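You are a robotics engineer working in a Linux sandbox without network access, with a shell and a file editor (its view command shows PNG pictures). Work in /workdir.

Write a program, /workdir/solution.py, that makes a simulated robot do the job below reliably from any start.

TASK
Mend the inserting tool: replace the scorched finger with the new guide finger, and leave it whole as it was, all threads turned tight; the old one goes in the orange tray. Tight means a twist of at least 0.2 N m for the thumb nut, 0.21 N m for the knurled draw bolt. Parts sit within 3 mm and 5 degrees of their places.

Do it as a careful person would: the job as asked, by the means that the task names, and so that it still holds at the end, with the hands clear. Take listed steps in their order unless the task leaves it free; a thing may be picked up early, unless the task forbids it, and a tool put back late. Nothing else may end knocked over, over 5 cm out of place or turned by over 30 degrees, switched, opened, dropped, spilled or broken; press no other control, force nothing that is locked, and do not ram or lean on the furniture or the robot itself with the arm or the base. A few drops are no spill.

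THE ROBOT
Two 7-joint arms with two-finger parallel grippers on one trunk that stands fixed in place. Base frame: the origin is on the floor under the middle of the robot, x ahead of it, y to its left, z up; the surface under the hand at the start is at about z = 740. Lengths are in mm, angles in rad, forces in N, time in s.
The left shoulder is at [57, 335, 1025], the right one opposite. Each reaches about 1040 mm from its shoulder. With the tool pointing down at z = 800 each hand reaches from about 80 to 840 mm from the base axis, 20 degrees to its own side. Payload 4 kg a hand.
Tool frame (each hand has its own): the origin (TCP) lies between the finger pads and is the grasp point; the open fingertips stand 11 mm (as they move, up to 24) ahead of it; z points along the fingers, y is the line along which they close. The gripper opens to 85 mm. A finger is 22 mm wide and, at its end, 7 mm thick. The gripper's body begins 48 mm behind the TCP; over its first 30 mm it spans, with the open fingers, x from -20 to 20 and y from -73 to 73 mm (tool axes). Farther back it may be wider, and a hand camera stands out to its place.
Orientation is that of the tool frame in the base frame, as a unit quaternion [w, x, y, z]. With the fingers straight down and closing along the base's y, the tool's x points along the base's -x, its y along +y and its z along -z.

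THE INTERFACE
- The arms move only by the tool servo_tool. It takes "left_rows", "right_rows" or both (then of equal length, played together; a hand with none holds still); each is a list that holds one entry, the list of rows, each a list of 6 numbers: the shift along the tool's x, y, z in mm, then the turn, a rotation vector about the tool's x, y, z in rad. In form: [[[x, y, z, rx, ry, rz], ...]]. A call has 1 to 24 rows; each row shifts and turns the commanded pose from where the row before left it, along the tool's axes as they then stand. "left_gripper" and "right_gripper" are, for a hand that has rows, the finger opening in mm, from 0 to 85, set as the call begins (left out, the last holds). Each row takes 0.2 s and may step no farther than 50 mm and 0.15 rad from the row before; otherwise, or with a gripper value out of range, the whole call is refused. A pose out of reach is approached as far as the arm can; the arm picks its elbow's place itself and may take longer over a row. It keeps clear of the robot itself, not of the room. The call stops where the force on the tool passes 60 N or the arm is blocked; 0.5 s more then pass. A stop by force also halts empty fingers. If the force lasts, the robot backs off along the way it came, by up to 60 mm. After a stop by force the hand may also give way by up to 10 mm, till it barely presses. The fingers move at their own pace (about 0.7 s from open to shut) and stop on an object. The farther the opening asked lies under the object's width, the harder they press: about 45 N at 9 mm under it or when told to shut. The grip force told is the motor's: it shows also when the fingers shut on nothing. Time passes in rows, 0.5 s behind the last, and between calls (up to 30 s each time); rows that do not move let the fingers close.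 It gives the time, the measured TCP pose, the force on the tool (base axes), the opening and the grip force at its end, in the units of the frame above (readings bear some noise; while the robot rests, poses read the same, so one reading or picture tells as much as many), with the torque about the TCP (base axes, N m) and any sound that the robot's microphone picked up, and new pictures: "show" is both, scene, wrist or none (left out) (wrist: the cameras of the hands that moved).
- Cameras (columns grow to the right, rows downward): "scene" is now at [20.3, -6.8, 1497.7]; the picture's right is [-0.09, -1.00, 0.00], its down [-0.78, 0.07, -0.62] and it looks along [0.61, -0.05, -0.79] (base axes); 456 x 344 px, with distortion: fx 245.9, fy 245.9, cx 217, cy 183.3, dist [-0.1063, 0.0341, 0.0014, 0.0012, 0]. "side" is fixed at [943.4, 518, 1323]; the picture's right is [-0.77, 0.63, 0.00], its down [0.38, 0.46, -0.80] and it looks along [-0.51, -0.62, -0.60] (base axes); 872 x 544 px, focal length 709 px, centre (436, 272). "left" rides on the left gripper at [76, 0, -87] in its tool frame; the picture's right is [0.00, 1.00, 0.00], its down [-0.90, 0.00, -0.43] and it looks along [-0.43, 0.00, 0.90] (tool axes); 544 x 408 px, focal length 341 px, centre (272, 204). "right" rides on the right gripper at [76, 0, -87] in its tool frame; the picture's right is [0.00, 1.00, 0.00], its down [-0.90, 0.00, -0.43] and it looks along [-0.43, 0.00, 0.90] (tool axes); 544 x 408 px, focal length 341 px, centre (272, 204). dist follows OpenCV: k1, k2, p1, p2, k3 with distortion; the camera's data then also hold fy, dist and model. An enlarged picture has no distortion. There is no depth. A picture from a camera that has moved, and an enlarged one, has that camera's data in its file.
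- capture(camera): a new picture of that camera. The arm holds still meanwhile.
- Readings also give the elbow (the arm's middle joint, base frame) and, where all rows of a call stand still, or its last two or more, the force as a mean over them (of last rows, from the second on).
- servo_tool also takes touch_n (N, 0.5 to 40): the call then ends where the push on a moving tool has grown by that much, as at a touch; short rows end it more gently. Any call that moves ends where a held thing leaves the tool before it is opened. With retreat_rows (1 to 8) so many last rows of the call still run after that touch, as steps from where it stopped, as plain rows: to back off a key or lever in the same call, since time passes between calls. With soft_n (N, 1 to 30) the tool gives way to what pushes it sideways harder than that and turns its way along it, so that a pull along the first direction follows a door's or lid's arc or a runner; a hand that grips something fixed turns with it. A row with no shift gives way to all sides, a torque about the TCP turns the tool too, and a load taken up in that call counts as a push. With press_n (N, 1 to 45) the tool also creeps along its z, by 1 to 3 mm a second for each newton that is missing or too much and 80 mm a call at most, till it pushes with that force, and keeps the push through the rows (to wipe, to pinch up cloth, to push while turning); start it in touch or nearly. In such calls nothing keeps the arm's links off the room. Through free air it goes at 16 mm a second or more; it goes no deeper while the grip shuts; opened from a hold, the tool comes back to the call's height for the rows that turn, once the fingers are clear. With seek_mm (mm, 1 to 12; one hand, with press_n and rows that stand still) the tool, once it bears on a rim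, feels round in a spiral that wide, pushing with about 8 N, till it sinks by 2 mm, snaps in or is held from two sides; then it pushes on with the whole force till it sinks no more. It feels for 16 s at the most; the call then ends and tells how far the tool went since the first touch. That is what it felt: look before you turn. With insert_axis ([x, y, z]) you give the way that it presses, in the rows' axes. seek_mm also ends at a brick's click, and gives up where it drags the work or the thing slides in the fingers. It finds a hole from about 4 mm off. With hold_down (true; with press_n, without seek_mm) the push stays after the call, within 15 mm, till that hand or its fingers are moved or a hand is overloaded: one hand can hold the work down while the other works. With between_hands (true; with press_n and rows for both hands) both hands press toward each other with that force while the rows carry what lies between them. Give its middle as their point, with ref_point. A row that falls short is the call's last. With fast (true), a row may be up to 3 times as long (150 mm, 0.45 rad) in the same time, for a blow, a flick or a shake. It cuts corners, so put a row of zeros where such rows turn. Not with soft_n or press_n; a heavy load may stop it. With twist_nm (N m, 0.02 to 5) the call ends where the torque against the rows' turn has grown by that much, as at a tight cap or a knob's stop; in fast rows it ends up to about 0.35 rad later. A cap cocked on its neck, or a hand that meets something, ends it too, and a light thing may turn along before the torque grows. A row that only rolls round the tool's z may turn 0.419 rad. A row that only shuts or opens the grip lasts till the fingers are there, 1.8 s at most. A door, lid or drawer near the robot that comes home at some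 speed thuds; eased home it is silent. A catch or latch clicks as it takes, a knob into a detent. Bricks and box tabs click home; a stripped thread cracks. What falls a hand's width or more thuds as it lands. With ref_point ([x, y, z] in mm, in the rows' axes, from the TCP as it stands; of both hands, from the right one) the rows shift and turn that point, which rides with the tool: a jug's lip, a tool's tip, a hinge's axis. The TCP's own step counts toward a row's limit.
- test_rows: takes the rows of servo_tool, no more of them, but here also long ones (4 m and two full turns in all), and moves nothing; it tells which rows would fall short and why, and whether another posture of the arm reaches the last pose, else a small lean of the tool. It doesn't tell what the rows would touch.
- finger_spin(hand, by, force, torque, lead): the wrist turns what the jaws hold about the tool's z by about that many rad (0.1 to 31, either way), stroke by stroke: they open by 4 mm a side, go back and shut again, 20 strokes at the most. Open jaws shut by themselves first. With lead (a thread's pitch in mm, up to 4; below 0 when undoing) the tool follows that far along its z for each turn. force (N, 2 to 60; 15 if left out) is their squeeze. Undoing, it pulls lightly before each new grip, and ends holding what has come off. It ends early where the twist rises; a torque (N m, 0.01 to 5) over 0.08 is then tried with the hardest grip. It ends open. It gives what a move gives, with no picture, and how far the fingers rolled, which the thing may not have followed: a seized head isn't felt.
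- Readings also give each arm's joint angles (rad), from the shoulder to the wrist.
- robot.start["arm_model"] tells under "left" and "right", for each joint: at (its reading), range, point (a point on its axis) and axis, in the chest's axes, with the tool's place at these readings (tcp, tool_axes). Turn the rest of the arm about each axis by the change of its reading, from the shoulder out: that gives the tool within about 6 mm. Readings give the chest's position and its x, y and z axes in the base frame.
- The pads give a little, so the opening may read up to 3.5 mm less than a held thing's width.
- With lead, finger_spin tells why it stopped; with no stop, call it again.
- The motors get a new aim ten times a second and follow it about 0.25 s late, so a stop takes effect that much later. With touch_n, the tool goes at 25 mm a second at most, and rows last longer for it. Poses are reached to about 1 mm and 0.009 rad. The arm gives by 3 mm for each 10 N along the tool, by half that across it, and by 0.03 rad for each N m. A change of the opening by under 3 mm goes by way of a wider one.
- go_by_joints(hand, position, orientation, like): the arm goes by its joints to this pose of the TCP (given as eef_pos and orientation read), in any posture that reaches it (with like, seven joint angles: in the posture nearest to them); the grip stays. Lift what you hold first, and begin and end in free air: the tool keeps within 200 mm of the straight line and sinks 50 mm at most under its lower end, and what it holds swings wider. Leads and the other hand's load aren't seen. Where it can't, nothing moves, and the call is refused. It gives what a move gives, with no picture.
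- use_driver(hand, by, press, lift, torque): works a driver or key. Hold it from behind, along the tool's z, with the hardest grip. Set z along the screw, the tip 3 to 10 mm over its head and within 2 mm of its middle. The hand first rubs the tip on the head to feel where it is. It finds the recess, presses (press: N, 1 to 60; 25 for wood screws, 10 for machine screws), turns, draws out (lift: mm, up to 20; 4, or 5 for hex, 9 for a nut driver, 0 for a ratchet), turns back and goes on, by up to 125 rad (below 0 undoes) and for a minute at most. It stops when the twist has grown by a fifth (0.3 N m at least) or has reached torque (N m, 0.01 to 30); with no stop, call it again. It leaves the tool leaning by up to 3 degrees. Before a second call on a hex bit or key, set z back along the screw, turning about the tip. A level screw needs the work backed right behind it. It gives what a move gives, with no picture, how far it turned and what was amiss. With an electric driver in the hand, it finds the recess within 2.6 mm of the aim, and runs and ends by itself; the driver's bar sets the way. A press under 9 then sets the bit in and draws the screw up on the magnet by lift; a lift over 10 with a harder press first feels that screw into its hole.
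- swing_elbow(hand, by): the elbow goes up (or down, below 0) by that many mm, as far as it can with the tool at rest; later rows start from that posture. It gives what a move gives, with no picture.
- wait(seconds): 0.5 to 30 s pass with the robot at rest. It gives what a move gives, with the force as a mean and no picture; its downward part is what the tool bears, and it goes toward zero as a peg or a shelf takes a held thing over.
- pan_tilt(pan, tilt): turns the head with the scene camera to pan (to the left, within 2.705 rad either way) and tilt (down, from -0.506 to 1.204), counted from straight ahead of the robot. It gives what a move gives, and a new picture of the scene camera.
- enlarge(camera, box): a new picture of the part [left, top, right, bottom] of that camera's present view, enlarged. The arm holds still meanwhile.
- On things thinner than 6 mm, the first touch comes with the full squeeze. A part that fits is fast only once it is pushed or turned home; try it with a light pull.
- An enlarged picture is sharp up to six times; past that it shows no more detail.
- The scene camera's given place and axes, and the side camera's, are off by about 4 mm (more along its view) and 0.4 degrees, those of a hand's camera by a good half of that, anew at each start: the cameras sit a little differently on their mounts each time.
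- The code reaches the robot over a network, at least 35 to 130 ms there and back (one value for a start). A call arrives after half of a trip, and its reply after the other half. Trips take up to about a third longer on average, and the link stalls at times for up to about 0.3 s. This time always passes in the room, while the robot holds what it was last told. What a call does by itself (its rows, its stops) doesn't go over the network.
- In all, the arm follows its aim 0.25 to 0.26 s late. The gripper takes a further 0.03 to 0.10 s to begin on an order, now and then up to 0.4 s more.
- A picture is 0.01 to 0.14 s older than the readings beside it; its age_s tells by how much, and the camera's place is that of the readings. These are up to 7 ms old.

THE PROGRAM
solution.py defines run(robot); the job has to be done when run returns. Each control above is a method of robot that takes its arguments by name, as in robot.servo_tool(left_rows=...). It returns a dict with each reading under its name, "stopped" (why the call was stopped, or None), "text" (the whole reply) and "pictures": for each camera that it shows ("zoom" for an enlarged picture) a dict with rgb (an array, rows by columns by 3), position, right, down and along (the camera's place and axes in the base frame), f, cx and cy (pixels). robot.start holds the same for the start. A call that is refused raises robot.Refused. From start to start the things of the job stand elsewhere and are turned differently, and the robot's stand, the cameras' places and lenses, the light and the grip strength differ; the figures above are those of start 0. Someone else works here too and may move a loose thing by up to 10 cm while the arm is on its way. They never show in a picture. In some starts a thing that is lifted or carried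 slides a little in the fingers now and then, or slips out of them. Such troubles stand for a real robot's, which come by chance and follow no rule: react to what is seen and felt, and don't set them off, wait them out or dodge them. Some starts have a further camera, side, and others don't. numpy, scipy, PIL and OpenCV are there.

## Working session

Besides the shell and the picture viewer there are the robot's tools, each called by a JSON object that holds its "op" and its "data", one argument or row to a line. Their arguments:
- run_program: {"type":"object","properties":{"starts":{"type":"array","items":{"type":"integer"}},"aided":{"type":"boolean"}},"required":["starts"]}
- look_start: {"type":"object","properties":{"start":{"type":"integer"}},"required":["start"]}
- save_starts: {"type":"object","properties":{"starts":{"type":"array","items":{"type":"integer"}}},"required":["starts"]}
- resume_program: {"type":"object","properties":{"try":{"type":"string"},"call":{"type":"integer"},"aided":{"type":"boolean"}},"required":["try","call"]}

Start 0 reads:
time_s: 0.0
left_eef_pos: [484.3, 246.8, 1031.2]
left_orientation: [0.0, -0.001, 1.0, 0.0]
left_force: [-0.9, 0.9, 0.0]
left_wrist_torque: [0.02, -0.01, -0.02]
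left_opening: 85.2
left_grasp_force: 0.1
left_joint angles: [-0.552, 0.621, -1.288, 1.503, 0.597, 1.464, 2.391]
left_elbow: [258.7, 464.3, 1371.7]
right_eef_pos: [521.4, -152.3, 1031.1]
right_orientation: [0.0, 0.0, 1.0, 0.0]
right_force: [0.4, 0.2, -0.6]
right_wrist_torque: [-0.01, 0.0, -0.02]
right_opening: 85.2
right_grasp_force: 0.1
right_joint angles: [0.0, 0.534, -0.632, 1.293, 0.309, 1.41, 2.529]
right_elbow: [269.7, -335.8, 1389.1]
chest position: [-0.1, 0.0, 1024.7]
chest axes: [[1.0, 0.0004, 0.0], [-0.0004, 1.0, 0.0], [0.0, 0.0, 1.0]]
head pan, tilt: [-0.089, 0.906]
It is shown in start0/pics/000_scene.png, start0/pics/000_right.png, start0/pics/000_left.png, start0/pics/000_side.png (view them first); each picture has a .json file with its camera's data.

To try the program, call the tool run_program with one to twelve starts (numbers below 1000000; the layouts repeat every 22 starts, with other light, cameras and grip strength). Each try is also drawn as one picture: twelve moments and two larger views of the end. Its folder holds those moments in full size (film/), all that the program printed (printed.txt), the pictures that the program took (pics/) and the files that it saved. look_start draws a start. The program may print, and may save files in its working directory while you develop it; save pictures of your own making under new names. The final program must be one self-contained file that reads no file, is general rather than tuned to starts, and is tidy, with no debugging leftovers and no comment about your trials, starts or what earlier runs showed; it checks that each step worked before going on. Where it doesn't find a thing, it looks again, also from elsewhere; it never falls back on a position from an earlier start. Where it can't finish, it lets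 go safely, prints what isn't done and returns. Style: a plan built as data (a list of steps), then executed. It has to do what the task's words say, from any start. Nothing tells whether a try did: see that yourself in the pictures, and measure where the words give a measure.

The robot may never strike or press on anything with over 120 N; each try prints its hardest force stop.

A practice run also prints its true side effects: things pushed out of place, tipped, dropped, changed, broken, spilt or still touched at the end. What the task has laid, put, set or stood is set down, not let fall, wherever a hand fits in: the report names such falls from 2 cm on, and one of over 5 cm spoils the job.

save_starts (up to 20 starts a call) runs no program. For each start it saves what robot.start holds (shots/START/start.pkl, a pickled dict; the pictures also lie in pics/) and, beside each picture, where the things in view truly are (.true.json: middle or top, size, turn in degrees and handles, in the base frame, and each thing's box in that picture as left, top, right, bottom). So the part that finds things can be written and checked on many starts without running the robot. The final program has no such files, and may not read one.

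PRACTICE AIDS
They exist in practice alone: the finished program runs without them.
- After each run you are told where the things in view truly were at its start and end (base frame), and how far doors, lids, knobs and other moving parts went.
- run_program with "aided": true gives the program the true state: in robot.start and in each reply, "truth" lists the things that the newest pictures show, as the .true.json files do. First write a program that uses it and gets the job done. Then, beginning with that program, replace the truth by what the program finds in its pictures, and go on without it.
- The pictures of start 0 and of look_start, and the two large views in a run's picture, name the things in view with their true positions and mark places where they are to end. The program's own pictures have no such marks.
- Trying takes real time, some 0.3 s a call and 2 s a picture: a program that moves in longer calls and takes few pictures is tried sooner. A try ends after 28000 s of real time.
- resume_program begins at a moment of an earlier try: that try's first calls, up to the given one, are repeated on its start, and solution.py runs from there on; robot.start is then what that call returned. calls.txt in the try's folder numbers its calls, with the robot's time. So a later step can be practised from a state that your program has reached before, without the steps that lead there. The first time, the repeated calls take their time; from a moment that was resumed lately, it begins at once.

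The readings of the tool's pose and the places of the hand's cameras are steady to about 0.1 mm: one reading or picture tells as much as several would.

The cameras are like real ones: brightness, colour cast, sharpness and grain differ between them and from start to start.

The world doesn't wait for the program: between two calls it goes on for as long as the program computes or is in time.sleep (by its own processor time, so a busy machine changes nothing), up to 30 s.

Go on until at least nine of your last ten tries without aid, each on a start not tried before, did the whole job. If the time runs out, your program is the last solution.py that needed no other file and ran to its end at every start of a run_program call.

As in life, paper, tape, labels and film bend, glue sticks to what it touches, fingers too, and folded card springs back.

```bash
cd /workdir; ls -laR . | head -50; cat start0/pics/*.json; nproc; python3 -V; pip list 2>/dev/null
```

```text
.:
total 16
drwxr-xr-x  4 agent agent 4096 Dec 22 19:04 .
drwxr-xr-x 22 root  root  4096 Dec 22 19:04 ..
drwxr-xr-x  2 agent agent 4096 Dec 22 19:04 pics
drwxr-xr-x  3 agent agent 4096 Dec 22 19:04 start0

./pics:
total 8
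drwxr-xr-x 2 agent agent 4096 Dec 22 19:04 .
drwxr-xr-x 4 agent agent 4096 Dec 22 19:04 ..

./start0:
total 12
drwxr-xr-x 3 agent agent 4096 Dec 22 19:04 .
drwxr-xr-x 4 agent agent 4096 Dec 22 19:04 ..
drwxr-xr-x 2 agent agent 4096 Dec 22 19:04 pics

./start0/pics:
total 1344
drwxr-xr-x 2 agent agent   4096 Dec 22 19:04 .
drwxr-xr-x 3 agent agent   4096 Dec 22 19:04 ..
-rw-r--r-- 1 agent agent    193 Jan  1  1970 000_left.json
-rw-r--r-- 1 agent agent 254397 Jan  1  1970 000_left.png
-rw-r--r-- 1 agent agent    191 Jan  1  1970 000_right.json
-rw-r--r-- 1 agent agent 265046 Jan  1  1970 000_right.png
-rw-r--r-- 1 agent agent    271 Jan  1  1970 000_scene.json
-rw-r--r-- 1 agent agent 198011 Jan  1  1970 000_scene.png
-rw-r--r-- 1 agent agent    196 Jan  1  1970 000_side.json
-rw-r--r-- 1 agent agent 626623 Jan  1  1970 000_side.png
{"position": [408.2, 247.9, 1118.3], "right": [-0.0013, 1.0, 0.0001], "down": [0.9027, 0.0011, 0.4302], "along": [0.4302, 0.0006, -0.9027], "f": 340.9, "cx": 272.0, "cy": 204.0, "age_s": 0.133}{"position": [446.8, -153.7, 1117.0], "right": [-0.001, 1.0, 0.0002], "down": [0.903, 0.0008, 0.4297], "along": [0.4297, 0.0006, -0.903], "f": 340.9, "cx": 272.0, "cy": 204.0, "age_s": 0.109}{"position": [20.3, -6.8, 1497.7], "right": [-0.0887, -0.9961, 0.0], "down": [-0.7839, 0.0698, -0.617], "along": [0.6145, -0.0547, -0.787], "f": 245.9, "cx": 217.0, "cy": 183.3, "fy": 245.9, "dist": [-0.1063, 0.0341, 0.0014, 0.0012, 0], "model": "radial", "age_s": 0.119}{"position": [943.4, 518.0, 1323.0], "right": [-0.7726, 0.6349, 0.0], "down": [0.3787, 0.4609, -0.8026], "along": [-0.5095, -0.6201, -0.5966], "f": 708.6, "cx": 436.0, "cy": 272.0, "age_s": 0.115}2
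Python 3.13.15
```

View /workdir/start0/pics/000_scene.png

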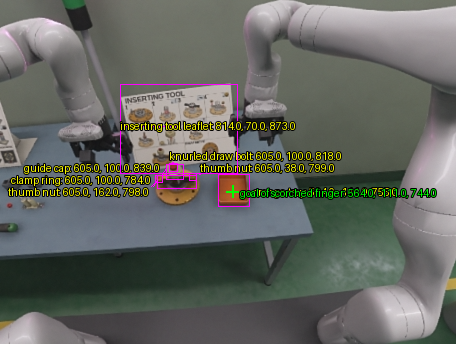

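View /workdir/start0/pics/000_side.png

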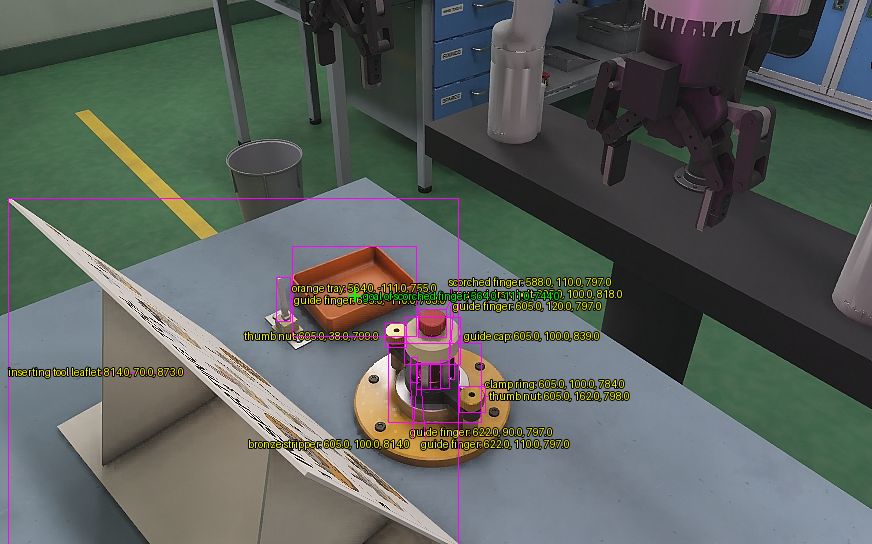

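View /workdir/start0/pics/000_right.png

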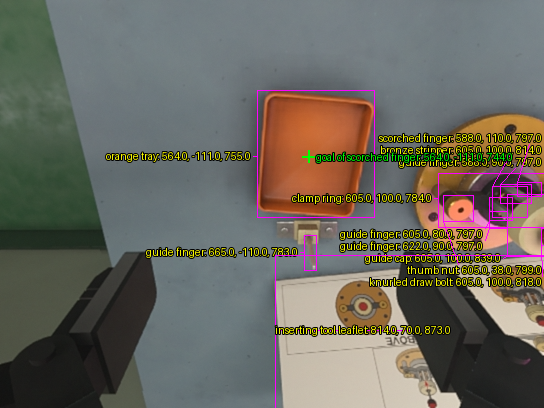

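View /workdir/start0/pics/000_left.png

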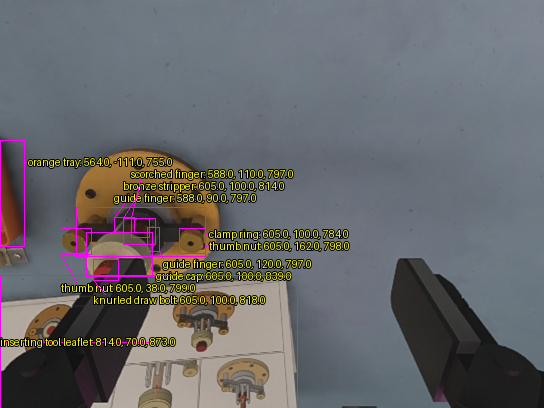

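{"op": "save_starts", "data": {
  "starts": [0,1,2,3,4,5,6,7,8,9,10,11,12,13,14,15,16,17,18,19]
}}

```text
shots/0: start.pkl, pics/000_scene.true.json, pics/000_right.true.json, pics/000_left.true.json, pics/000_side.true.json
shots/1: start.pkl, pics/000_scene.true.json, pics/000_right.true.json, pics/000_left.true.json, pics/000_side.true.json
shots/2: start.pkl, pics/000_scene.true.json, pics/000_right.true.json, pics/000_left.true.json, pics/000_side.true.json
shots/3: start.pkl, pics/000_scene.true.json, pics/000_right.true.json, pics/000_left.true.json, pics/000_side.true.json
shots/4: start.pkl, pics/000_scene.true.json, pics/000_right.true.json, pics/000_left.true.json, pics/000_side.true.json
shots/5: start.pkl, pics/000_scene.true.json, pics/000_right.true.json, pics/000_left.true.json, pics/000_side.true.json
shots/6: start.pkl, pics/000_scene.true.json, pics/000_right.true.json, pics/000_left.true.json, pics/000_side.true.json
shots/7: start.pkl, pics/000_scene.true.json, pics/000_right.true.json, pics/000_left.true.json, pics/000_side.true.json
shots/8: start.pkl, pics/000_scene.true.json, pics/000_right.true.json, pics/000_left.true.json, pics/000_side.true.json
shots/9: start.pkl, pics/000_scene.true.json, pics/000_right.true.json, pics/000_left.true.json, pics/000_side.true.json
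shots/10: start.pkl, pics/000_scene.true.json, pics/000_right.true.json, pics/000_left.true.json, pics/000_side.true.json
shots/11: start.pkl, pics/000_scene.true.json, pics/000_right.true.json, pics/000_left.true.json, pics/000_side.true.json
shots/12: start.pkl, pics/000_scene.true.json, pics/000_right.true.json, pics/000_left.true.json, pics/000_side.true.json
shots/13: start.pkl, pics/000_scene.true.json, pics/000_right.true.json, pics/000_left.true.json, pics/000_side.true.json
shots/14: start.pkl, pics/000_scene.true.json, pics/000_right.true.json, pics/000_left.true.json, pics/000_side.true.json
shots/15: start.pkl, pics/000_scene.true.json, pics/000_right.true.json, pics/000_left.true.json, pics/000_side.true.json
shots/16: start.pkl, pics/000_scene.true.json, pics/000_right.true.json, pics/000_left.true.json, pics/000_side.true.json
shots/17: start.pkl, pics/000_scene.true.json, pics/000_right.true.json, pics/000_left.true.json, pics/000_side.true.json
shots/18: start.pkl, pics/000_scene.true.json, pics/000_right.true.json, pics/000_left.true.json, pics/000_side.true.json
shots/19: start.pkl, pics/000_scene.true.json, pics/000_right.true.json, pics/000_left.true.json, pics/000_side.true.json
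```

{"op": "save_starts", "data": {
  "starts": [20,21]
}}

```text
shots/20: start.pkl, pics/000_scene.true.json, pics/000_right.true.json, pics/000_left.true.json, pics/000_side.true.json
shots/21: start.pkl, pics/000_scene.true.json, pics/000_right.true.json, pics/000_left.true.json, pics/000_side.true.json
```

```bash
cd /workdir; ls -R shots/0 shots/1; cat shots/0/pics/000_side.true.json; echo; python3 -c "
import pickle
d=pickle.load(open('shots/0/start.pkl','rb'))
for k,v in d.items():
    if k=='pictures':
        for c,p in v.items(): print(c,{a:(b.shape if a=='rgb' else b) for a,b in p.items()})
    else: print(k,repr(v))
"; python3 -c "import numpy,scipy,cv2,PIL;print(numpy.__version__,scipy.__version__,cv2.__version__,PIL.__version__)"; python3 -c "import matplotlib"; free -g
```

```text
shots/0:
pics
start.pkl

shots/0/pics:
000_left.json
000_left.png
000_left.true.json
000_right.json
000_right.png
000_right.true.json
000_scene.json
000_scene.png
000_scene.true.json
000_side.json
000_side.png
000_side.true.json

shots/1:
pics
start.pkl

shots/1/pics:
000_left.json
000_left.png
000_left.true.json
000_right.json
000_right.png
000_right.true.json
000_scene.json
000_scene.png
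000_scene.true.json
000_side.json
000_side.png
000_side.true.json
{"time_s": 0.0, "things": [{"name": "guide finger", "centre": [605.0, 80.0, 797.0], "size": [11.0, 7.0, 77.0], "yaw": -90.0, "tilt": 0, "foot_top_z": [758.0, 836.0]}, {"name": "guide finger", "centre": [622.0, 90.0, 797.0], "size": [11.0, 7.0, 77.0], "yaw": -30.0, "tilt": 0, "foot_top_z": [758.0, 836.0], "box": [410, 357, 417, 382]}, {"name": "guide finger", "centre": [622.0, 110.0, 797.0], "size": [11.0, 7.0, 77.0], "yaw": 30.0, "tilt": 0, "foot_top_z": [758.0, 836.0], "box": [421, 363, 430, 389]}, {"name": "guide finger", "centre": [605.0, 120.0, 797.0], "size": [11.0, 7.0, 77.0], "yaw": 90.0, "tilt": 0, "foot_top_z": [758.0, 836.0], "box": [440, 360, 449, 388]}, {"name": "guide finger", "centre": [665.0, -110.0, 783.0], "size": [11.0, 7.0, 77.0], "yaw": -90.0, "tilt": 0, "foot_top_z": [744.0, 822.0], "box": [276, 277, 290, 321]}, {"name": "guide finger", "centre": [588.0, 90.0, 797.0], "size": [11.0, 7.0, 77.0], "yaw": -150.0, "tilt": 0, "foot_top_z": [758.0, 836.0]}, {"name": "clamp ring", "centre": [605.0, 100.0, 784.0], "size": [144.0, 59.0, 12.0], "yaw": -90.0, "tilt": 0, "foot_top_z": [778.0, 790.0], "box": [388, 343, 481, 422]}, {"name": "bronze stripper", "centre": [605.0, 100.0, 814.0], "size": [34.0, 34.0, 71.0], "yaw": -90.0, "tilt": 0, "foot_top_z": [778.0, 849.0], "box": [416, 363, 440, 389]}, {"name": "guide cap", "centre": [605.0, 100.0, 839.0], "size": [56.0, 56.0, 21.0], "yaw": -90.0, "tilt": 0, "foot_top_z": [829.0, 850.0], "box": [404, 317, 460, 364]}, {"name": "thumb nut", "centre": [605.0, 162.0, 798.0], "size": [26.0, 26.0, 17.0], "yaw": -90.0, "tilt": 0, "foot_top_z": [790.0, 807.0], "box": [459, 386, 485, 412]}, {"name": "thumb nut", "centre": [605.0, 38.0, 799.0], "size": [26.0,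 26.0, 17.0], "yaw": -90.0, "tilt": 0, "foot_top_z": [790.0, 807.0], "box": [385, 323, 406, 347]}, {"name": "knurled draw bolt", "centre": [605.0, 100.0, 818.0], "size": [28.0, 28.0, 97.0], "yaw": -90.0, "tilt": 0, "foot_top_z": [770.0, 867.0], "box": [418, 309, 446, 337]}, {"name": "scorched finger", "centre": [588.0, 110.0, 797.0], "size": [11.0, 7.0, 77.0], "yaw": 150.0, "tilt": 0, "foot_top_z": [758.0, 836.0], "box": [449, 357, 454, 379]}, {"name": "orange tray", "top": [564.0, -111.0, 744.0], "size": [122.0, 102.0], "yaw": -5.0}, {"name": "orange tray", "centre": [564.0, -111.0, 755.0], "size": [130.0, 110.0, 30.0], "yaw": -5.0, "tilt": 0, "foot_top_z": [740.0, 770.0], "box": [292, 246, 416, 336]}, {"name": "inserting tool leaflet", "centre": [814.0, 70.0, 873.0], "size": [420.0, 193.0, 265.0], "yaw": -83.0, "tilt": 0, "foot_top_z": [740.0, 1005.0], "box": [8, 198, 458, 544]}]}
stopped None
text 'time_s: 0.0\nleft_eef_pos: [484.3, 246.8, 1031.2]\nleft_orientation: [0.0, -0.001, 1.0, 0.0]\nleft_force: [-0.9, 0.9, 0.0]\nleft_wrist_torque: [0.02, -0.01, -0.02]\nleft_opening: 85.2\nleft_grasp_force: 0.1\nleft_joint angles: [-0.552, 0.621, -1.288, 1.503, 0.597, 1.464, 2.391]\nleft_elbow: [258.7, 464.3, 1371.7]\nright_eef_pos: [521.4, -152.3, 1031.1]\nright_orientation: [0.0, 0.0, 1.0, 0.0]\nright_force: [0.4, 0.2, -0.6]\nright_wrist_torque: [-0.01, 0.0, -0.02]\nright_opening: 85.2\nright_grasp_force: 0.1\nright_joint angles: [0.0, 0.534, -0.632, 1.293, 0.309, 1.41, 2.529]\nright_elbow: [269.7, -335.8, 1389.1]\nchest position: [-0.1, 0.0, 1024.7]\nchest axes: [[1.0, 0.0004, 0.0], [-0.0004, 1.0, 0.0], [0.0, 0.0, 1.0]]\nhead pan, tilt: [-0.089, 0.906]'
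time_s 0.0
left_eef_pos [484.3, 246.8, 1031.2]
left_orientation [0.0, -0.001, 1.0, 0.0]
left_force [-0.9, 0.9, 0.0]
left_wrist_torque [0.02, -0.01, -0.02]
left_opening 85.2
left_grasp_force 0.1
left_joint angles [-0.552, 0.621, -1.288, 1.503, 0.597, 1.464, 2.391]
left_elbow [258.7, 464.3, 1371.7]
right_eef_pos [521.4, -152.3, 1031.1]
right_orientation [0.0, 0.0, 1.0, 0.0]
right_force [0.4, 0.2, -0.6]
right_wrist_torque [-0.01, 0.0, -0.02]
right_opening 85.2
right_grasp_force 0.1
right_joint angles [0.0, 0.534, -0.632, 1.293, 0.309, 1.41, 2.529]
right_elbow [269.7, -335.8, 1389.1]
chest position [-0.1, 0.0, 1024.7]
chest axes [[1.0, 0.0004, 0.0], [-0.0004, 1.0, 0.0], [0.0, 0.0, 1.0]]
head pan, tilt [-0.089, 0.906]
scene {'position': array([  20.3,   -6.8, 1497.7]), 'right': array([-0.0887, -0.9961,  0.    ]), 'down': array([-0.7839,  0.0698, -0.617 ]), 'along': array([ 0.6145, -0.0547, -0.787 ]), 'f': 245.9, 'cx': 217.0, 'cy': 183.3, 'fy': 245.9, 'dist': array([-0.1063,  0.0341,  0.0014,  0.0012,  0.    ]), 'model': 'radial', 'age_s': 0.119, 'rgb': (344, 456, 3)}
right {'position': array([ 446.8, -153.7, 1117. ]), 'right': array([-1.e-03,  1.e+00,  2.e-04]), 'down': array([9.030e-01, 8.000e-04, 4.297e-01]), 'along': array([ 4.297e-01,  6.000e-04, -9.030e-01]), 'f': 340.9, 'cx': 272.0, 'cy': 204.0, 'age_s': 0.109, 'rgb': (408, 544, 3)}
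left {'position': array([ 408.2,  247.9, 1118.3]), 'right': array([-1.3e-03,  1.0e+00,  1.0e-04]), 'down': array([0.9027, 0.0011, 0.4302]), 'along': array([ 4.302e-01,  6.000e-04, -9.027e-01]), 'f': 340.9, 'cx': 272.0, 'cy': 204.0, 'age_s': 0.133, 'rgb': (408, 544, 3)}
side {'position': array([ 943.4,  518. , 1323. ]), 'right': array([-0.7726,  0.6349,  0.    ]), 'down': array([ 0.3787,  0.4609, -0.8026]), 'along': array([-0.5095, -0.6201, -0.5966]), 'f': 708.6, 'cx': 436.0, 'cy': 272.0, 'age_s': 0.115, 'rgb': (544, 872, 3)}
arm_model {'left': {'at': [-0.55117, 0.62064, -1.28875, 1.50343, 0.5969, 1.46346, 2.3911], 'range': [[-3.05433, 3.05433], [-2.19911, 2.19911], [-3.05433, 3.05433], [0.03491, 2.53073], [-3.05433, 3.05433], [-2.04204, 2.04204], [-3.05433, 3.05433]], 'point': [[60.0, 330.0, -128.4], [57.2, 334.6, 0.0], [158.1, 404.1, 171.1], [259.0, 464.0, 345.9], [407.3, 318.7, 327.2], [484.3, 246.8, 315.9], [484.3, 246.7, 148.4]], 'axis': [[0.0, 0.0, -1.0], [-0.5237, 0.8519, 0.0], [0.4954, 0.3046, 0.8135], [0.5199, 0.6463, -0.5586], [0.7277, -0.6776, -0.1068], [0.6815, 0.7318, 0.0003], [0.0004, 0.0, -1.0]], 'slides': [False, False, False, False, False, False, False], 'tcp': [484.3, 246.7, 6.4], 'tool_axes': [[-1.0, -0.0007, -0.0004], [-0.0007, 1.0, 0.0], [0.0004, 0.0, -1.0]]}, 'right': {'at': [0.00017, 0.53477, -0.63163, 1.29329, 0.30962, 1.41023, 2.52881], 'range': [[-3.05433, 3.05433], [-2.19911, 2.19911], [-3.05433, 3.05433], [0.03491, 2.53073], [-3.05433, 3.05433], [-2.04204, 2.04204], [-3.05433, 3.05433]], 'point': [[60.0, -330.0, -128.4], [60.0, -335.4, 0.0], [167.2, -341.7, 181.0], [271.2, -336.6, 363.9], [436.2, -213.0, 332.5], [521.7, -152.7, 315.6], [521.6, -152.6, 148.2]], 'axis': [[0.0, 0.0, 1.0], [-0.0002, 1.0, 0.0], [-0.5096, -0.0001, -0.8604], [-0.5082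, 0.807, 0.3009], [-0.8074, -0.568, 0.1598], [-0.5754, 0.8179, 0.0], [-0.0001, -0.0001, 1.0]], 'slides': [False, False, False, False, False, False, False], 'tcp': [521.6, -152.6, 6.1], 'tool_axes': [[-1.0, -0.0003, -0.0001], [-0.0003, 1.0, 0.0001], [0.0001, 0.0001, -1.0]]}}
2.3.5 1.16.1 4.12.0 12.3.0
               total        used        free      shared  buff/cache   available
Mem:               3           0           3           0           0           3
Swap:              0           0           0Traceback (most recent call last):
  File "<string>", line 1, in <module>
    import matplotlib
ModuleNotFoundError: No module named 'matplotlib'
```

```bash
cd /workdir; cat > summ.py <<'E'
import json,glob,pickle,numpy as np
for s in range(22):
    d=pickle.load(open(f'shots/{s}/start.pkl','rb'))
    T={}
    for f in glob.glob(f'shots/{s}/pics/*.true.json'):
        for t in json.load(open(f))['things']:
            if 'centre' in t: T[(t['name'],tuple(t['centre']))]=t
    print(s,list(d['pictures']),d['left_eef_pos'],d['right_eef_pos'],d['chest position'],d['head pan, tilt'], d['pictures']['left']['f'])
    for (n,c),t in sorted(T.items()):
        if n=='guide finger' and c[2]>min(k[1][2] for k in T if k[0]=='guide finger')+3: continue
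        if n in('bronze stripper','knurled draw bolt','thumb nut'):continue
        print('    ',n,c,t['yaw'],t['size'],t['foot_top_z'])
E
python3 summ.py
```

```text
0 ['scene', 'right', 'left', 'side'] [484.3, 246.8, 1031.2] [521.4, -152.3, 1031.1] [-0.1, 0.0, 1024.7] [-0.089, 0.906] 340.9
     clamp ring (605.0, 100.0, 784.0) -90.0 [144.0, 59.0, 12.0] [778.0, 790.0]
     guide cap (605.0, 100.0, 839.0) -90.0 [56.0, 56.0, 21.0] [829.0, 850.0]
     guide finger (665.0, -110.0, 783.0) -90.0 [11.0, 7.0, 77.0] [744.0, 822.0]
     inserting tool leaflet (814.0, 70.0, 873.0) -83.0 [420.0, 193.0, 265.0] [740.0, 1005.0]
     orange tray (564.0, -111.0, 755.0) -5.0 [130.0, 110.0, 30.0] [740.0, 770.0]
     scorched finger (588.0, 110.0, 797.0) 150.0 [11.0, 7.0, 77.0] [758.0, 836.0]
1 ['scene', 'right', 'left', 'side'] [426.3, 172.0, 1080.2] [496.3, -221.6, 1055.0] [-0.0, 0.1, 1024.8] [-0.112, 0.948] 340.9
     clamp ring (555.0, 50.0, 784.0) -90.0 [144.0, 59.0, 12.0] [778.0, 790.0]
     guide cap (555.0, 50.0, 839.0) -90.0 [56.0, 56.0, 21.0] [829.0, 850.0]
     guide finger (615.0, -160.0, 783.0) -90.0 [11.0, 7.0, 77.0] [744.0, 822.0]
     inserting tool leaflet (776.0, 27.0, 873.0) -78.0 [420.0, 193.0, 265.0] [740.0, 1005.0]
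     orange tray (500.0, -93.0, 755.0) -10.0 [130.0, 110.0, 30.0] [740.0, 770.0]
     scorched finger (538.0, 60.0, 797.0) 150.0 [11.0, 7.0, 77.0] [758.0, 836.0]
2 ['scene', 'right', 'left', 'side'] [498.6, 563.4, 1026.1] [451.7, 86.4, 1049.9] [-0.0, -0.0, 1024.7] [0.871, 0.887] 340.9
     clamp ring (455.0, 650.0, 784.0) -90.0 [144.0, 59.0, 12.0] [778.0, 790.0]
     guide cap (455.0, 650.0, 839.0) -90.0 [56.0, 56.0, 21.0] [829.0, 850.0]
     guide finger (515.0, 440.0, 783.0) -90.0 [11.0, 7.0, 77.0] [744.0, 822.0]
     inserting tool leaflet (722.0, 699.0, 873.0) -96.0 [420.0, 193.0, 265.0] [740.0, 1005.0]
     orange tray (385.0, 330.0, 755.0) -90.0 [130.0, 110.0, 30.0] [740.0, 770.0]
     scorched finger (437.0, 660.0, 797.0) 150.0 [11.0, 7.0, 77.0] [758.0, 836.0]
3 ['scene', 'right', 'left', 'side'] [486.9, 578.7, 1071.4] [374.2, 37.6, 1034.9] [-0.1, 0.2, 1024.8] [0.634, 0.911] 340.9
     clamp ring (455.0, 650.0, 784.0) -90.0 [144.0, 59.0, 12.0] [778.0, 790.0]
     guide cap (455.0, 650.0, 839.0) -90.0 [56.0, 56.0, 21.0] [829.0, 850.0]
     guide finger (515.0, 440.0, 783.0) -90.0 [11.0, 7.0, 77.0] [744.0, 822.0]
     inserting tool leaflet (656.0, 640.0, 873.0) -89.0 [420.0, 193.0, 265.0] [740.0, 1005.0]
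     orange tray (385.0, 330.0, 755.0) -90.0 [130.0, 110.0, 30.0] [740.0, 770.0]
     scorched finger (438.0, 660.0, 797.0) 150.0 [11.0, 7.0, 77.0] [758.0, 836.0]
4 ['scene', 'right', 'left', 'side'] [419.0, 189.3, 1070.4] [444.7, -117.8, 1045.3] [0.0, 0.0, 1024.6] [-0.159, 0.955] 340.9
     clamp ring (711.0, 67.0, 784.0) -135.0 [144.0, 59.0, 12.0] [778.0, 790.0]
     guide cap (711.0, 67.0, 839.0) -135.0 [56.0, 56.0, 21.0] [829.0, 850.0]
     guide finger (605.0, -124.0, 783.0) -135.0 [11.0, 7.0, 77.0] [744.0, 822.0]
     orange tray (435.0, -110.0, 755.0) -135.0 [130.0, 110.0, 30.0] [740.0, 770.0]
     scorched finger (705.0, 86.0, 797.0) 105.0 [11.0, 7.0, 77.0] [758.0, 836.0]
5 ['scene', 'right', 'left', 'side'] [426.9, 170.6, 1107.5] [500.8, -212.1, 1007.5] [0.2, -0.0, 1025.0] [-0.08, 1.063] 340.9
     clamp ring (711.0, 67.0, 784.0) -135.0 [144.0, 59.0, 12.0] [778.0, 790.0]
     guide cap (711.0, 67.0, 839.0) -135.0 [56.0, 56.0, 21.0] [829.0, 850.0]
     guide finger (605.0, -124.0, 783.0) -135.0 [11.0, 7.0, 77.0] [744.0, 822.0]
     inserting tool leaflet (870.0, -103.0, 873.0) -145.0 [420.0, 193.0, 265.0] [740.0, 1005.0]
     orange tray (435.0, -110.0, 755.0) -135.0 [130.0, 110.0, 30.0] [740.0, 770.0]
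     scorched finger (705.0, 86.0, 797.0) 105.0 [11.0, 7.0, 77.0] [758.0, 836.0]
6 ['scene', 'right', 'left', 'side'] [452.0, 301.8, 1102.7] [446.4, -109.7, 1099.1] [0.1, 0.0, 1024.9] [-0.101, 0.979] 340.9
     clamp ring (505.0, 100.0, 784.0) -90.0 [144.0, 59.0, 12.0] [778.0, 790.0]
     guide cap (505.0, 100.0, 839.0) -90.0 [56.0, 56.0, 21.0] [829.0, 850.0]
     guide finger (565.0, -110.0, 783.0) -90.0 [11.0, 7.0, 77.0] [744.0, 822.0]
     inserting tool leaflet (741.0, -18.0, 873.0) -74.0 [420.0, 193.0, 265.0] [740.0, 1005.0]
     orange tray (476.0, -119.0, 755.0) -175.0 [130.0, 110.0, 30.0] [740.0, 770.0]
     scorched finger (488.0, 110.0, 797.0) 150.0 [11.0, 7.0, 77.0] [758.0, 836.0]
7 ['scene', 'right', 'left', 'side'] [477.2, 260.5, 1030.1] [505.0, -201.1, 1017.0] [-0.0, -0.0, 1024.9] [0.017, 0.899] 340.9
     clamp ring (655.0, 50.0, 784.0) -90.0 [144.0, 59.0, 12.0] [778.0, 790.0]
     guide cap (655.0, 50.0, 839.0) -90.0 [56.0, 56.0, 21.0] [829.0, 850.0]
     guide finger (715.0, -160.0, 783.0) -90.0 [11.0, 7.0, 77.0] [744.0, 822.0]
     orange tray (582.0, -88.0, 755.0) -21.0 [130.0, 110.0, 30.0] [740.0, 770.0]
     scorched finger (638.0, 60.0, 797.0) 150.0 [11.0, 7.0, 77.0] [758.0, 836.0]
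     through screw (615.0, 607.0, 784.0) -90.0 [9.0, 9.0, 80.0] [744.0, 824.0]
8 ['scene', 'right', 'left', 'side'] [442.7, 124.9, 1105.3] [498.6, -216.2, 1011.7] [-0.1, 0.1, 1024.7] [-0.117, 0.885] 340.9
     clamp ring (605.0, 0.0, 784.0) -90.0 [144.0, 59.0, 12.0] [778.0, 790.0]
     guide cap (605.0, 0.0, 839.0) -90.0 [56.0, 56.0, 21.0] [829.0, 850.0]
     guide finger (665.0, -210.0, 783.0) -90.0 [11.0, 7.0, 77.0] [744.0, 822.0]
     inserting tool leaflet (846.0, -93.0, 873.0) -104.0 [420.0, 193.0, 265.0] [740.0, 1005.0]
     orange tray (578.0, -187.0, 755.0) 83.0 [130.0, 110.0, 30.0] [740.0, 770.0]
     scorched finger (588.0, 10.0, 797.0) 150.0 [11.0, 7.0, 77.0] [758.0, 836.0]
9 ['scene', 'right', 'left', 'side'] [472.7, 267.8, 1037.4] [526.7, -134.2, 1022.9] [0.0, 0.0, 1024.8] [-0.127, 0.942] 340.9
     clamp ring (711.0, 67.0, 784.0) -135.0 [144.0, 59.0, 12.0] [778.0, 790.0]
     guide cap (711.0, 67.0, 839.0) -135.0 [56.0, 56.0, 21.0] [829.0, 850.0]
     guide finger (605.0, -124.0, 783.0) -135.0 [11.0, 7.0, 77.0] [744.0, 822.0]
     inserting tool leaflet (848.0, -142.0, 873.0) -145.0 [420.0, 193.0, 265.0] [740.0, 1005.0]
     orange tray (435.0, -110.0, 755.0) -135.0 [130.0, 110.0, 30.0] [740.0, 770.0]
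     scorched finger (705.0, 86.0, 797.0) 105.0 [11.0, 7.0, 77.0] [758.0, 836.0]
10 ['scene', 'right', 'left', 'side'] [497.9, 218.2, 1041.6] [425.4, -175.5, 1076.1] [-0.1, 0.0, 1024.7] [-0.028, 0.833] 340.9
     clamp ring (711.0, 67.0, 784.0) -135.0 [144.0, 59.0, 12.0] [778.0, 790.0]
     guide cap (711.0, 67.0, 839.0) -135.0 [56.0, 56.0, 21.0] [829.0, 850.0]
     guide finger (605.0, -124.0, 783.0) -135.0 [11.0, 7.0, 77.0] [744.0, 822.0]
     orange tray (435.0, -110.0, 755.0) -135.0 [130.0, 110.0, 30.0] [740.0, 770.0]
     scorched finger (705.0, 86.0, 797.0) 105.0 [11.0, 7.0, 77.0] [758.0, 836.0]
11 ['scene', 'right', 'left', 'side'] [487.7, 240.1, 1045.1] [433.1, -154.6, 1086.6] [0.2, 0.2, 1024.8] [0.061, 0.963] 340.9
     clamp ring (711.0, 67.0, 784.0) -135.0 [144.0, 59.0, 12.0] [778.0, 790.0]
     guide cap (711.0, 67.0, 839.0) -135.0 [56.0, 56.0, 21.0] [829.0, 850.0]
     guide finger (605.0, -124.0, 783.0) -135.0 [11.0, 7.0, 77.0] [744.0, 822.0]
     orange tray (435.0, -110.0, 755.0) -135.0 [130.0, 110.0, 30.0] [740.0, 770.0]
     scorched finger (705.0, 86.0, 797.0) 105.0 [11.0, 7.0, 77.0] [758.0, 836.0]
12 ['scene', 'right', 'left', 'side'] [463.0, 285.2, 1065.3] [445.2, -114.5, 1093.0] [0.1, -0.1, 1024.9] [-0.082, 0.937] 340.9
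     clamp ring (711.0, 67.0, 784.0) -135.0 [144.0, 59.0, 12.0] [778.0, 790.0]
     guide cap (711.0, 67.0, 839.0) -135.0 [56.0, 56.0, 21.0] [829.0, 850.0]
     guide finger (605.0, -124.0, 783.0) -135.0 [11.0, 7.0, 77.0] [744.0, 822.0]
     orange tray (435.0, -110.0, 755.0) -135.0 [130.0, 110.0, 30.0] [740.0, 770.0]
     scorched finger (705.0, 86.0, 797.0) 105.0 [11.0, 7.0, 77.0] [758.0, 836.0]
13 ['scene', 'right', 'left', 'side'] [412.0, 576.1, 1028.7] [375.0, 29.2, 1093.8] [-0.0, -0.0, 1024.9] [0.539, 0.742] 340.9
     clamp ring (505.0, 600.0, 784.0) -90.0 [144.0, 59.0, 12.0] [778.0, 790.0]
     guide cap (505.0, 600.0, 839.0) -90.0 [56.0, 56.0, 21.0] [829.0, 850.0]
     guide finger (565.0, 390.0, 783.0) -90.0 [11.0, 7.0, 77.0] [744.0, 822.0]
     inserting tool leaflet (757.0, 518.0, 873.0) -91.0 [420.0, 193.0, 265.0] [740.0, 1005.0]
     orange tray (463.0, 387.0, 755.0) -52.0 [130.0, 110.0, 30.0] [740.0, 770.0]
     scorched finger (488.0, 610.0, 797.0) 150.0 [11.0, 7.0, 77.0] [758.0, 836.0]
14 ['scene', 'right', 'left', 'side'] [417.4, 192.7, 1078.3] [422.0, -182.8, 1074.1] [-0.0, -0.0, 1024.6] [-0.117, 0.939] 340.9
     clamp ring (711.0, 67.0, 784.0) -135.0 [144.0, 59.0, 12.0] [778.0, 790.0]
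     guide cap (711.0, 67.0, 839.0) -135.0 [56.0, 56.0, 21.0] [829.0, 850.0]
     guide finger (605.0, -124.0, 783.0) -135.0 [11.0, 7.0, 77.0] [744.0, 822.0]
     orange tray (435.0, -110.0, 755.0) -135.0 [130.0, 110.0, 30.0] [740.0, 770.0]
     scorched finger (705.0, 86.0, 797.0) 105.0 [11.0, 7.0, 77.0] [758.0, 836.0]
15 ['scene', 'right', 'left', 'side'] [446.1, 365.3, 1101.1] [375.0, -29.8, 1080.7] [-0.0, 0.0, 1024.8] [-0.059, 1.038] 340.9
     clamp ring (455.0, 150.0, 784.0) -90.0 [144.0, 59.0, 12.0] [778.0, 790.0]
     guide cap (455.0, 150.0, 839.0) -90.0 [56.0, 56.0, 21.0] [829.0, 850.0]
     guide finger (515.0, -60.0, 783.0) -90.0 [11.0, 7.0, 77.0] [744.0, 822.0]
     inserting tool leaflet (663.0, 137.0, 873.0) -94.0 [420.0, 193.0, 265.0] [740.0, 1005.0]
     orange tray (385.0, -170.0, 755.0) -90.0 [130.0, 110.0, 30.0] [740.0, 770.0]
     scorched finger (438.0, 160.0, 797.0) 150.0 [11.0, 7.0, 77.0] [758.0, 836.0]
16 ['scene', 'right', 'left', 'side'] [477.5, 260.1, 1070.4] [525.1, -139.7, 1010.1] [0.0, -0.0, 1025.0] [0.082, 0.99] 340.9
     clamp ring (711.0, 67.0, 784.0) -135.0 [144.0, 59.0, 12.0] [778.0, 790.0]
     guide cap (711.0, 67.0, 839.0) -135.0 [56.0, 56.0, 21.0] [829.0, 850.0]
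     guide finger (605.0, -124.0, 783.0) -135.0 [11.0, 7.0, 77.0] [744.0, 822.0]
     inserting tool leaflet (925.0, -129.0, 873.0) -134.0 [420.0, 193.0, 265.0] [740.0, 1005.0]
     orange tray (435.0, -110.0, 755.0) -135.0 [130.0, 110.0, 30.0] [740.0, 770.0]
17 ['scene', 'right', 'left', 'side'] [430.6, 331.9, 1068.7] [374.6, -36.2, 1088.9] [-0.1, -0.0, 1024.7] [0.332, 0.969] 340.9
     clamp ring (455.0, 150.0, 784.0) -90.0 [144.0, 59.0, 12.0] [778.0, 790.0]
     guide cap (455.0, 150.0, 839.0) -90.0 [56.0, 56.0, 21.0] [829.0, 850.0]
     guide finger (515.0, -60.0, 783.0) -90.0 [11.0, 7.0, 77.0] [744.0, 822.0]
     inserting tool leaflet (719.0, 210.0, 873.0) -103.0 [420.0, 193.0, 265.0] [740.0, 1005.0]
     orange tray (400.0, -23.0, 755.0) -168.0 [130.0, 110.0, 30.0] [740.0, 770.0]
     scorched finger (438.0, 160.0, 797.0) 150.0 [11.0, 7.0, 77.0] [758.0, 836.0]
18 ['scene', 'right', 'left', 'side'] [497.4, 218.8, 1058.2] [521.2, -153.4, 1036.2] [-0.0, -0.3, 1024.8] [-0.119, 0.948] 340.9
     clamp ring (711.0, 67.0, 784.0) -135.0 [144.0, 59.0, 12.0] [778.0, 790.0]
     guide cap (711.0, 67.0, 839.0) -135.0 [56.0, 56.0, 21.0] [829.0, 850.0]
     guide finger (605.0, -124.0, 783.0) -135.0 [11.0, 7.0, 77.0] [744.0, 822.0]
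     orange tray (435.0, -110.0, 755.0) -135.0 [130.0, 110.0, 30.0] [740.0, 770.0]
     scorched finger (705.0, 86.0, 797.0) 105.0 [11.0, 7.0, 77.0] [758.0, 836.0]
19 ['scene', 'right', 'left', 'side'] [434.6, 150.5, 1053.2] [485.4, -244.7, 1065.4] [0.0, -0.1, 1024.8] [-0.225, 1.065] 340.9
     clamp ring (555.0, 50.0, 784.0) -90.0 [144.0, 59.0, 12.0] [778.0, 790.0]
     guide cap (555.0, 50.0, 839.0) -90.0 [56.0, 56.0, 21.0] [829.0, 850.0]
     guide finger (615.0, -160.0, 783.0) -90.0 [11.0, 7.0, 77.0] [744.0, 822.0]
     orange tray (610.0, -260.0, 757.0) 98.0 [130.0, 110.0, 30.0] [740.0, 773.0]
     scorched finger (538.0, 60.0, 797.0) 150.0 [11.0, 7.0, 77.0] [758.0, 836.0]
20 ['scene', 'right', 'left', 'side'] [405.8, 216.3, 1088.7] [530.7, -116.6, 1029.1] [0.1, -0.1, 1024.9] [-0.044, 0.81] 340.9
     clamp ring (705.0, 100.0, 784.0) -90.0 [144.0, 59.0, 12.0] [778.0, 790.0]
     guide cap (705.0, 100.0, 839.0) -90.0 [56.0, 56.0, 21.0] [829.0, 850.0]
     guide finger (765.0, -110.0, 783.0) -90.0 [11.0, 7.0, 77.0] [744.0, 822.0]
     orange tray (770.0, -208.0, 758.0) 82.0 [130.0, 110.0, 30.0] [740.0, 776.0]
     scorched finger (688.0, 110.0, 797.0) 150.0 [11.0, 7.0, 77.0] [758.0, 836.0]
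21 ['scene', 'right', 'left', 'side'] [374.4, -39.5, 1042.2] [390.6, -525.9, 1108.6] [-0.0, -0.1, 1024.8] [-0.838, 0.934] 340.9
     clamp ring (650.0, -405.0, 784.0) 180.0 [144.0, 59.0, 12.0] [778.0, 790.0]
     guide cap (650.0, -405.0, 839.0) 180.0 [56.0, 56.0, 21.0] [829.0, 850.0]
     guide finger (440.0, -465.0, 783.0) 180.0 [11.0, 7.0, 77.0] [744.0, 822.0]
     inserting tool leaflet (710.0, -649.0, 873.0) -175.0 [420.0, 193.0, 265.0] [740.0, 1005.0]
     orange tray (460.0, -356.0, 755.0) -17.0 [130.0, 110.0, 30.0] [740.0, 770.0]
     scorched finger (660.0, -388.0, 797.0) 60.0 [11.0, 7.0, 77.0] [758.0, 836.0]
```

```bash
cd /workdir; cat > mont.py <<'E'
import sys,cv2,numpy as np
def mont(files,out,cols,scale=1.0,labels=None):
    ims=[cv2.imread(f) if isinstance(f,str) else f for f in files]
    ims=[cv2.resize(i,None,fx=scale,fy=scale,interpolation=cv2.INTER_AREA if scale<1 else cv2.INTER_CUBIC) for i in ims]
    h=max(i.shape[0] for i in ims);w=max(i.shape[1] for i in ims)
    rows=(len(ims)+cols-1)//cols
    M=np.zeros((rows*h,cols*w,3),np.uint8)
    for k,i in enumerate(ims):
        r,c=divmod(k,cols);M[r*h:r*h+i.shape[0],c*w:c*w+i.shape[1]]=i
        lab=labels[k] if labels else (files[k][-28:] if isinstance(files[k],str) else str(k))
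        cv2.putText(M,lab,(c*w+3,r*h+14),0,0.45,(0,255,255),1)
    cv2.imwrite(out,M)
if __name__=='__main__':
    mont(sys.argv[4:],sys.argv[1],int(sys.argv[2]),float(sys.argv[3]))
E
mkdir -p v; python3 mont.py v/scenes1.png 4 1 $(for s in 0 1 2 3 4 5 6 7 8 9 10 11; do echo shots/$s/pics/000_scene.png; done); python3 mont.py v/scenes2.png 4 1 $(for s in 12 13 14 15 16 17 18 19 20 21; do echo shots/$s/pics/000_scene.png; done)
cat > solution.py <<'E'
import numpy as np
def run(robot):
    print(robot.start['text'])
    r=robot.enlarge(camera='scene',box=[115,80,245,178])
    print(r['text'])
    r=robot.enlarge(camera='scene',box=[115,80,191,137])
    r=robot.enlarge(camera='side',box=[340,290,530,470])
    r=robot.enlarge(camera='side',box=[240,260,340,360])
    r=robot.pan_tilt(pan=0.1,tilt=0.68)
    print(r['text'])
    r=robot.enlarge(camera='scene',box=[152,126,282,224])
E
```

```text
(no output)
```

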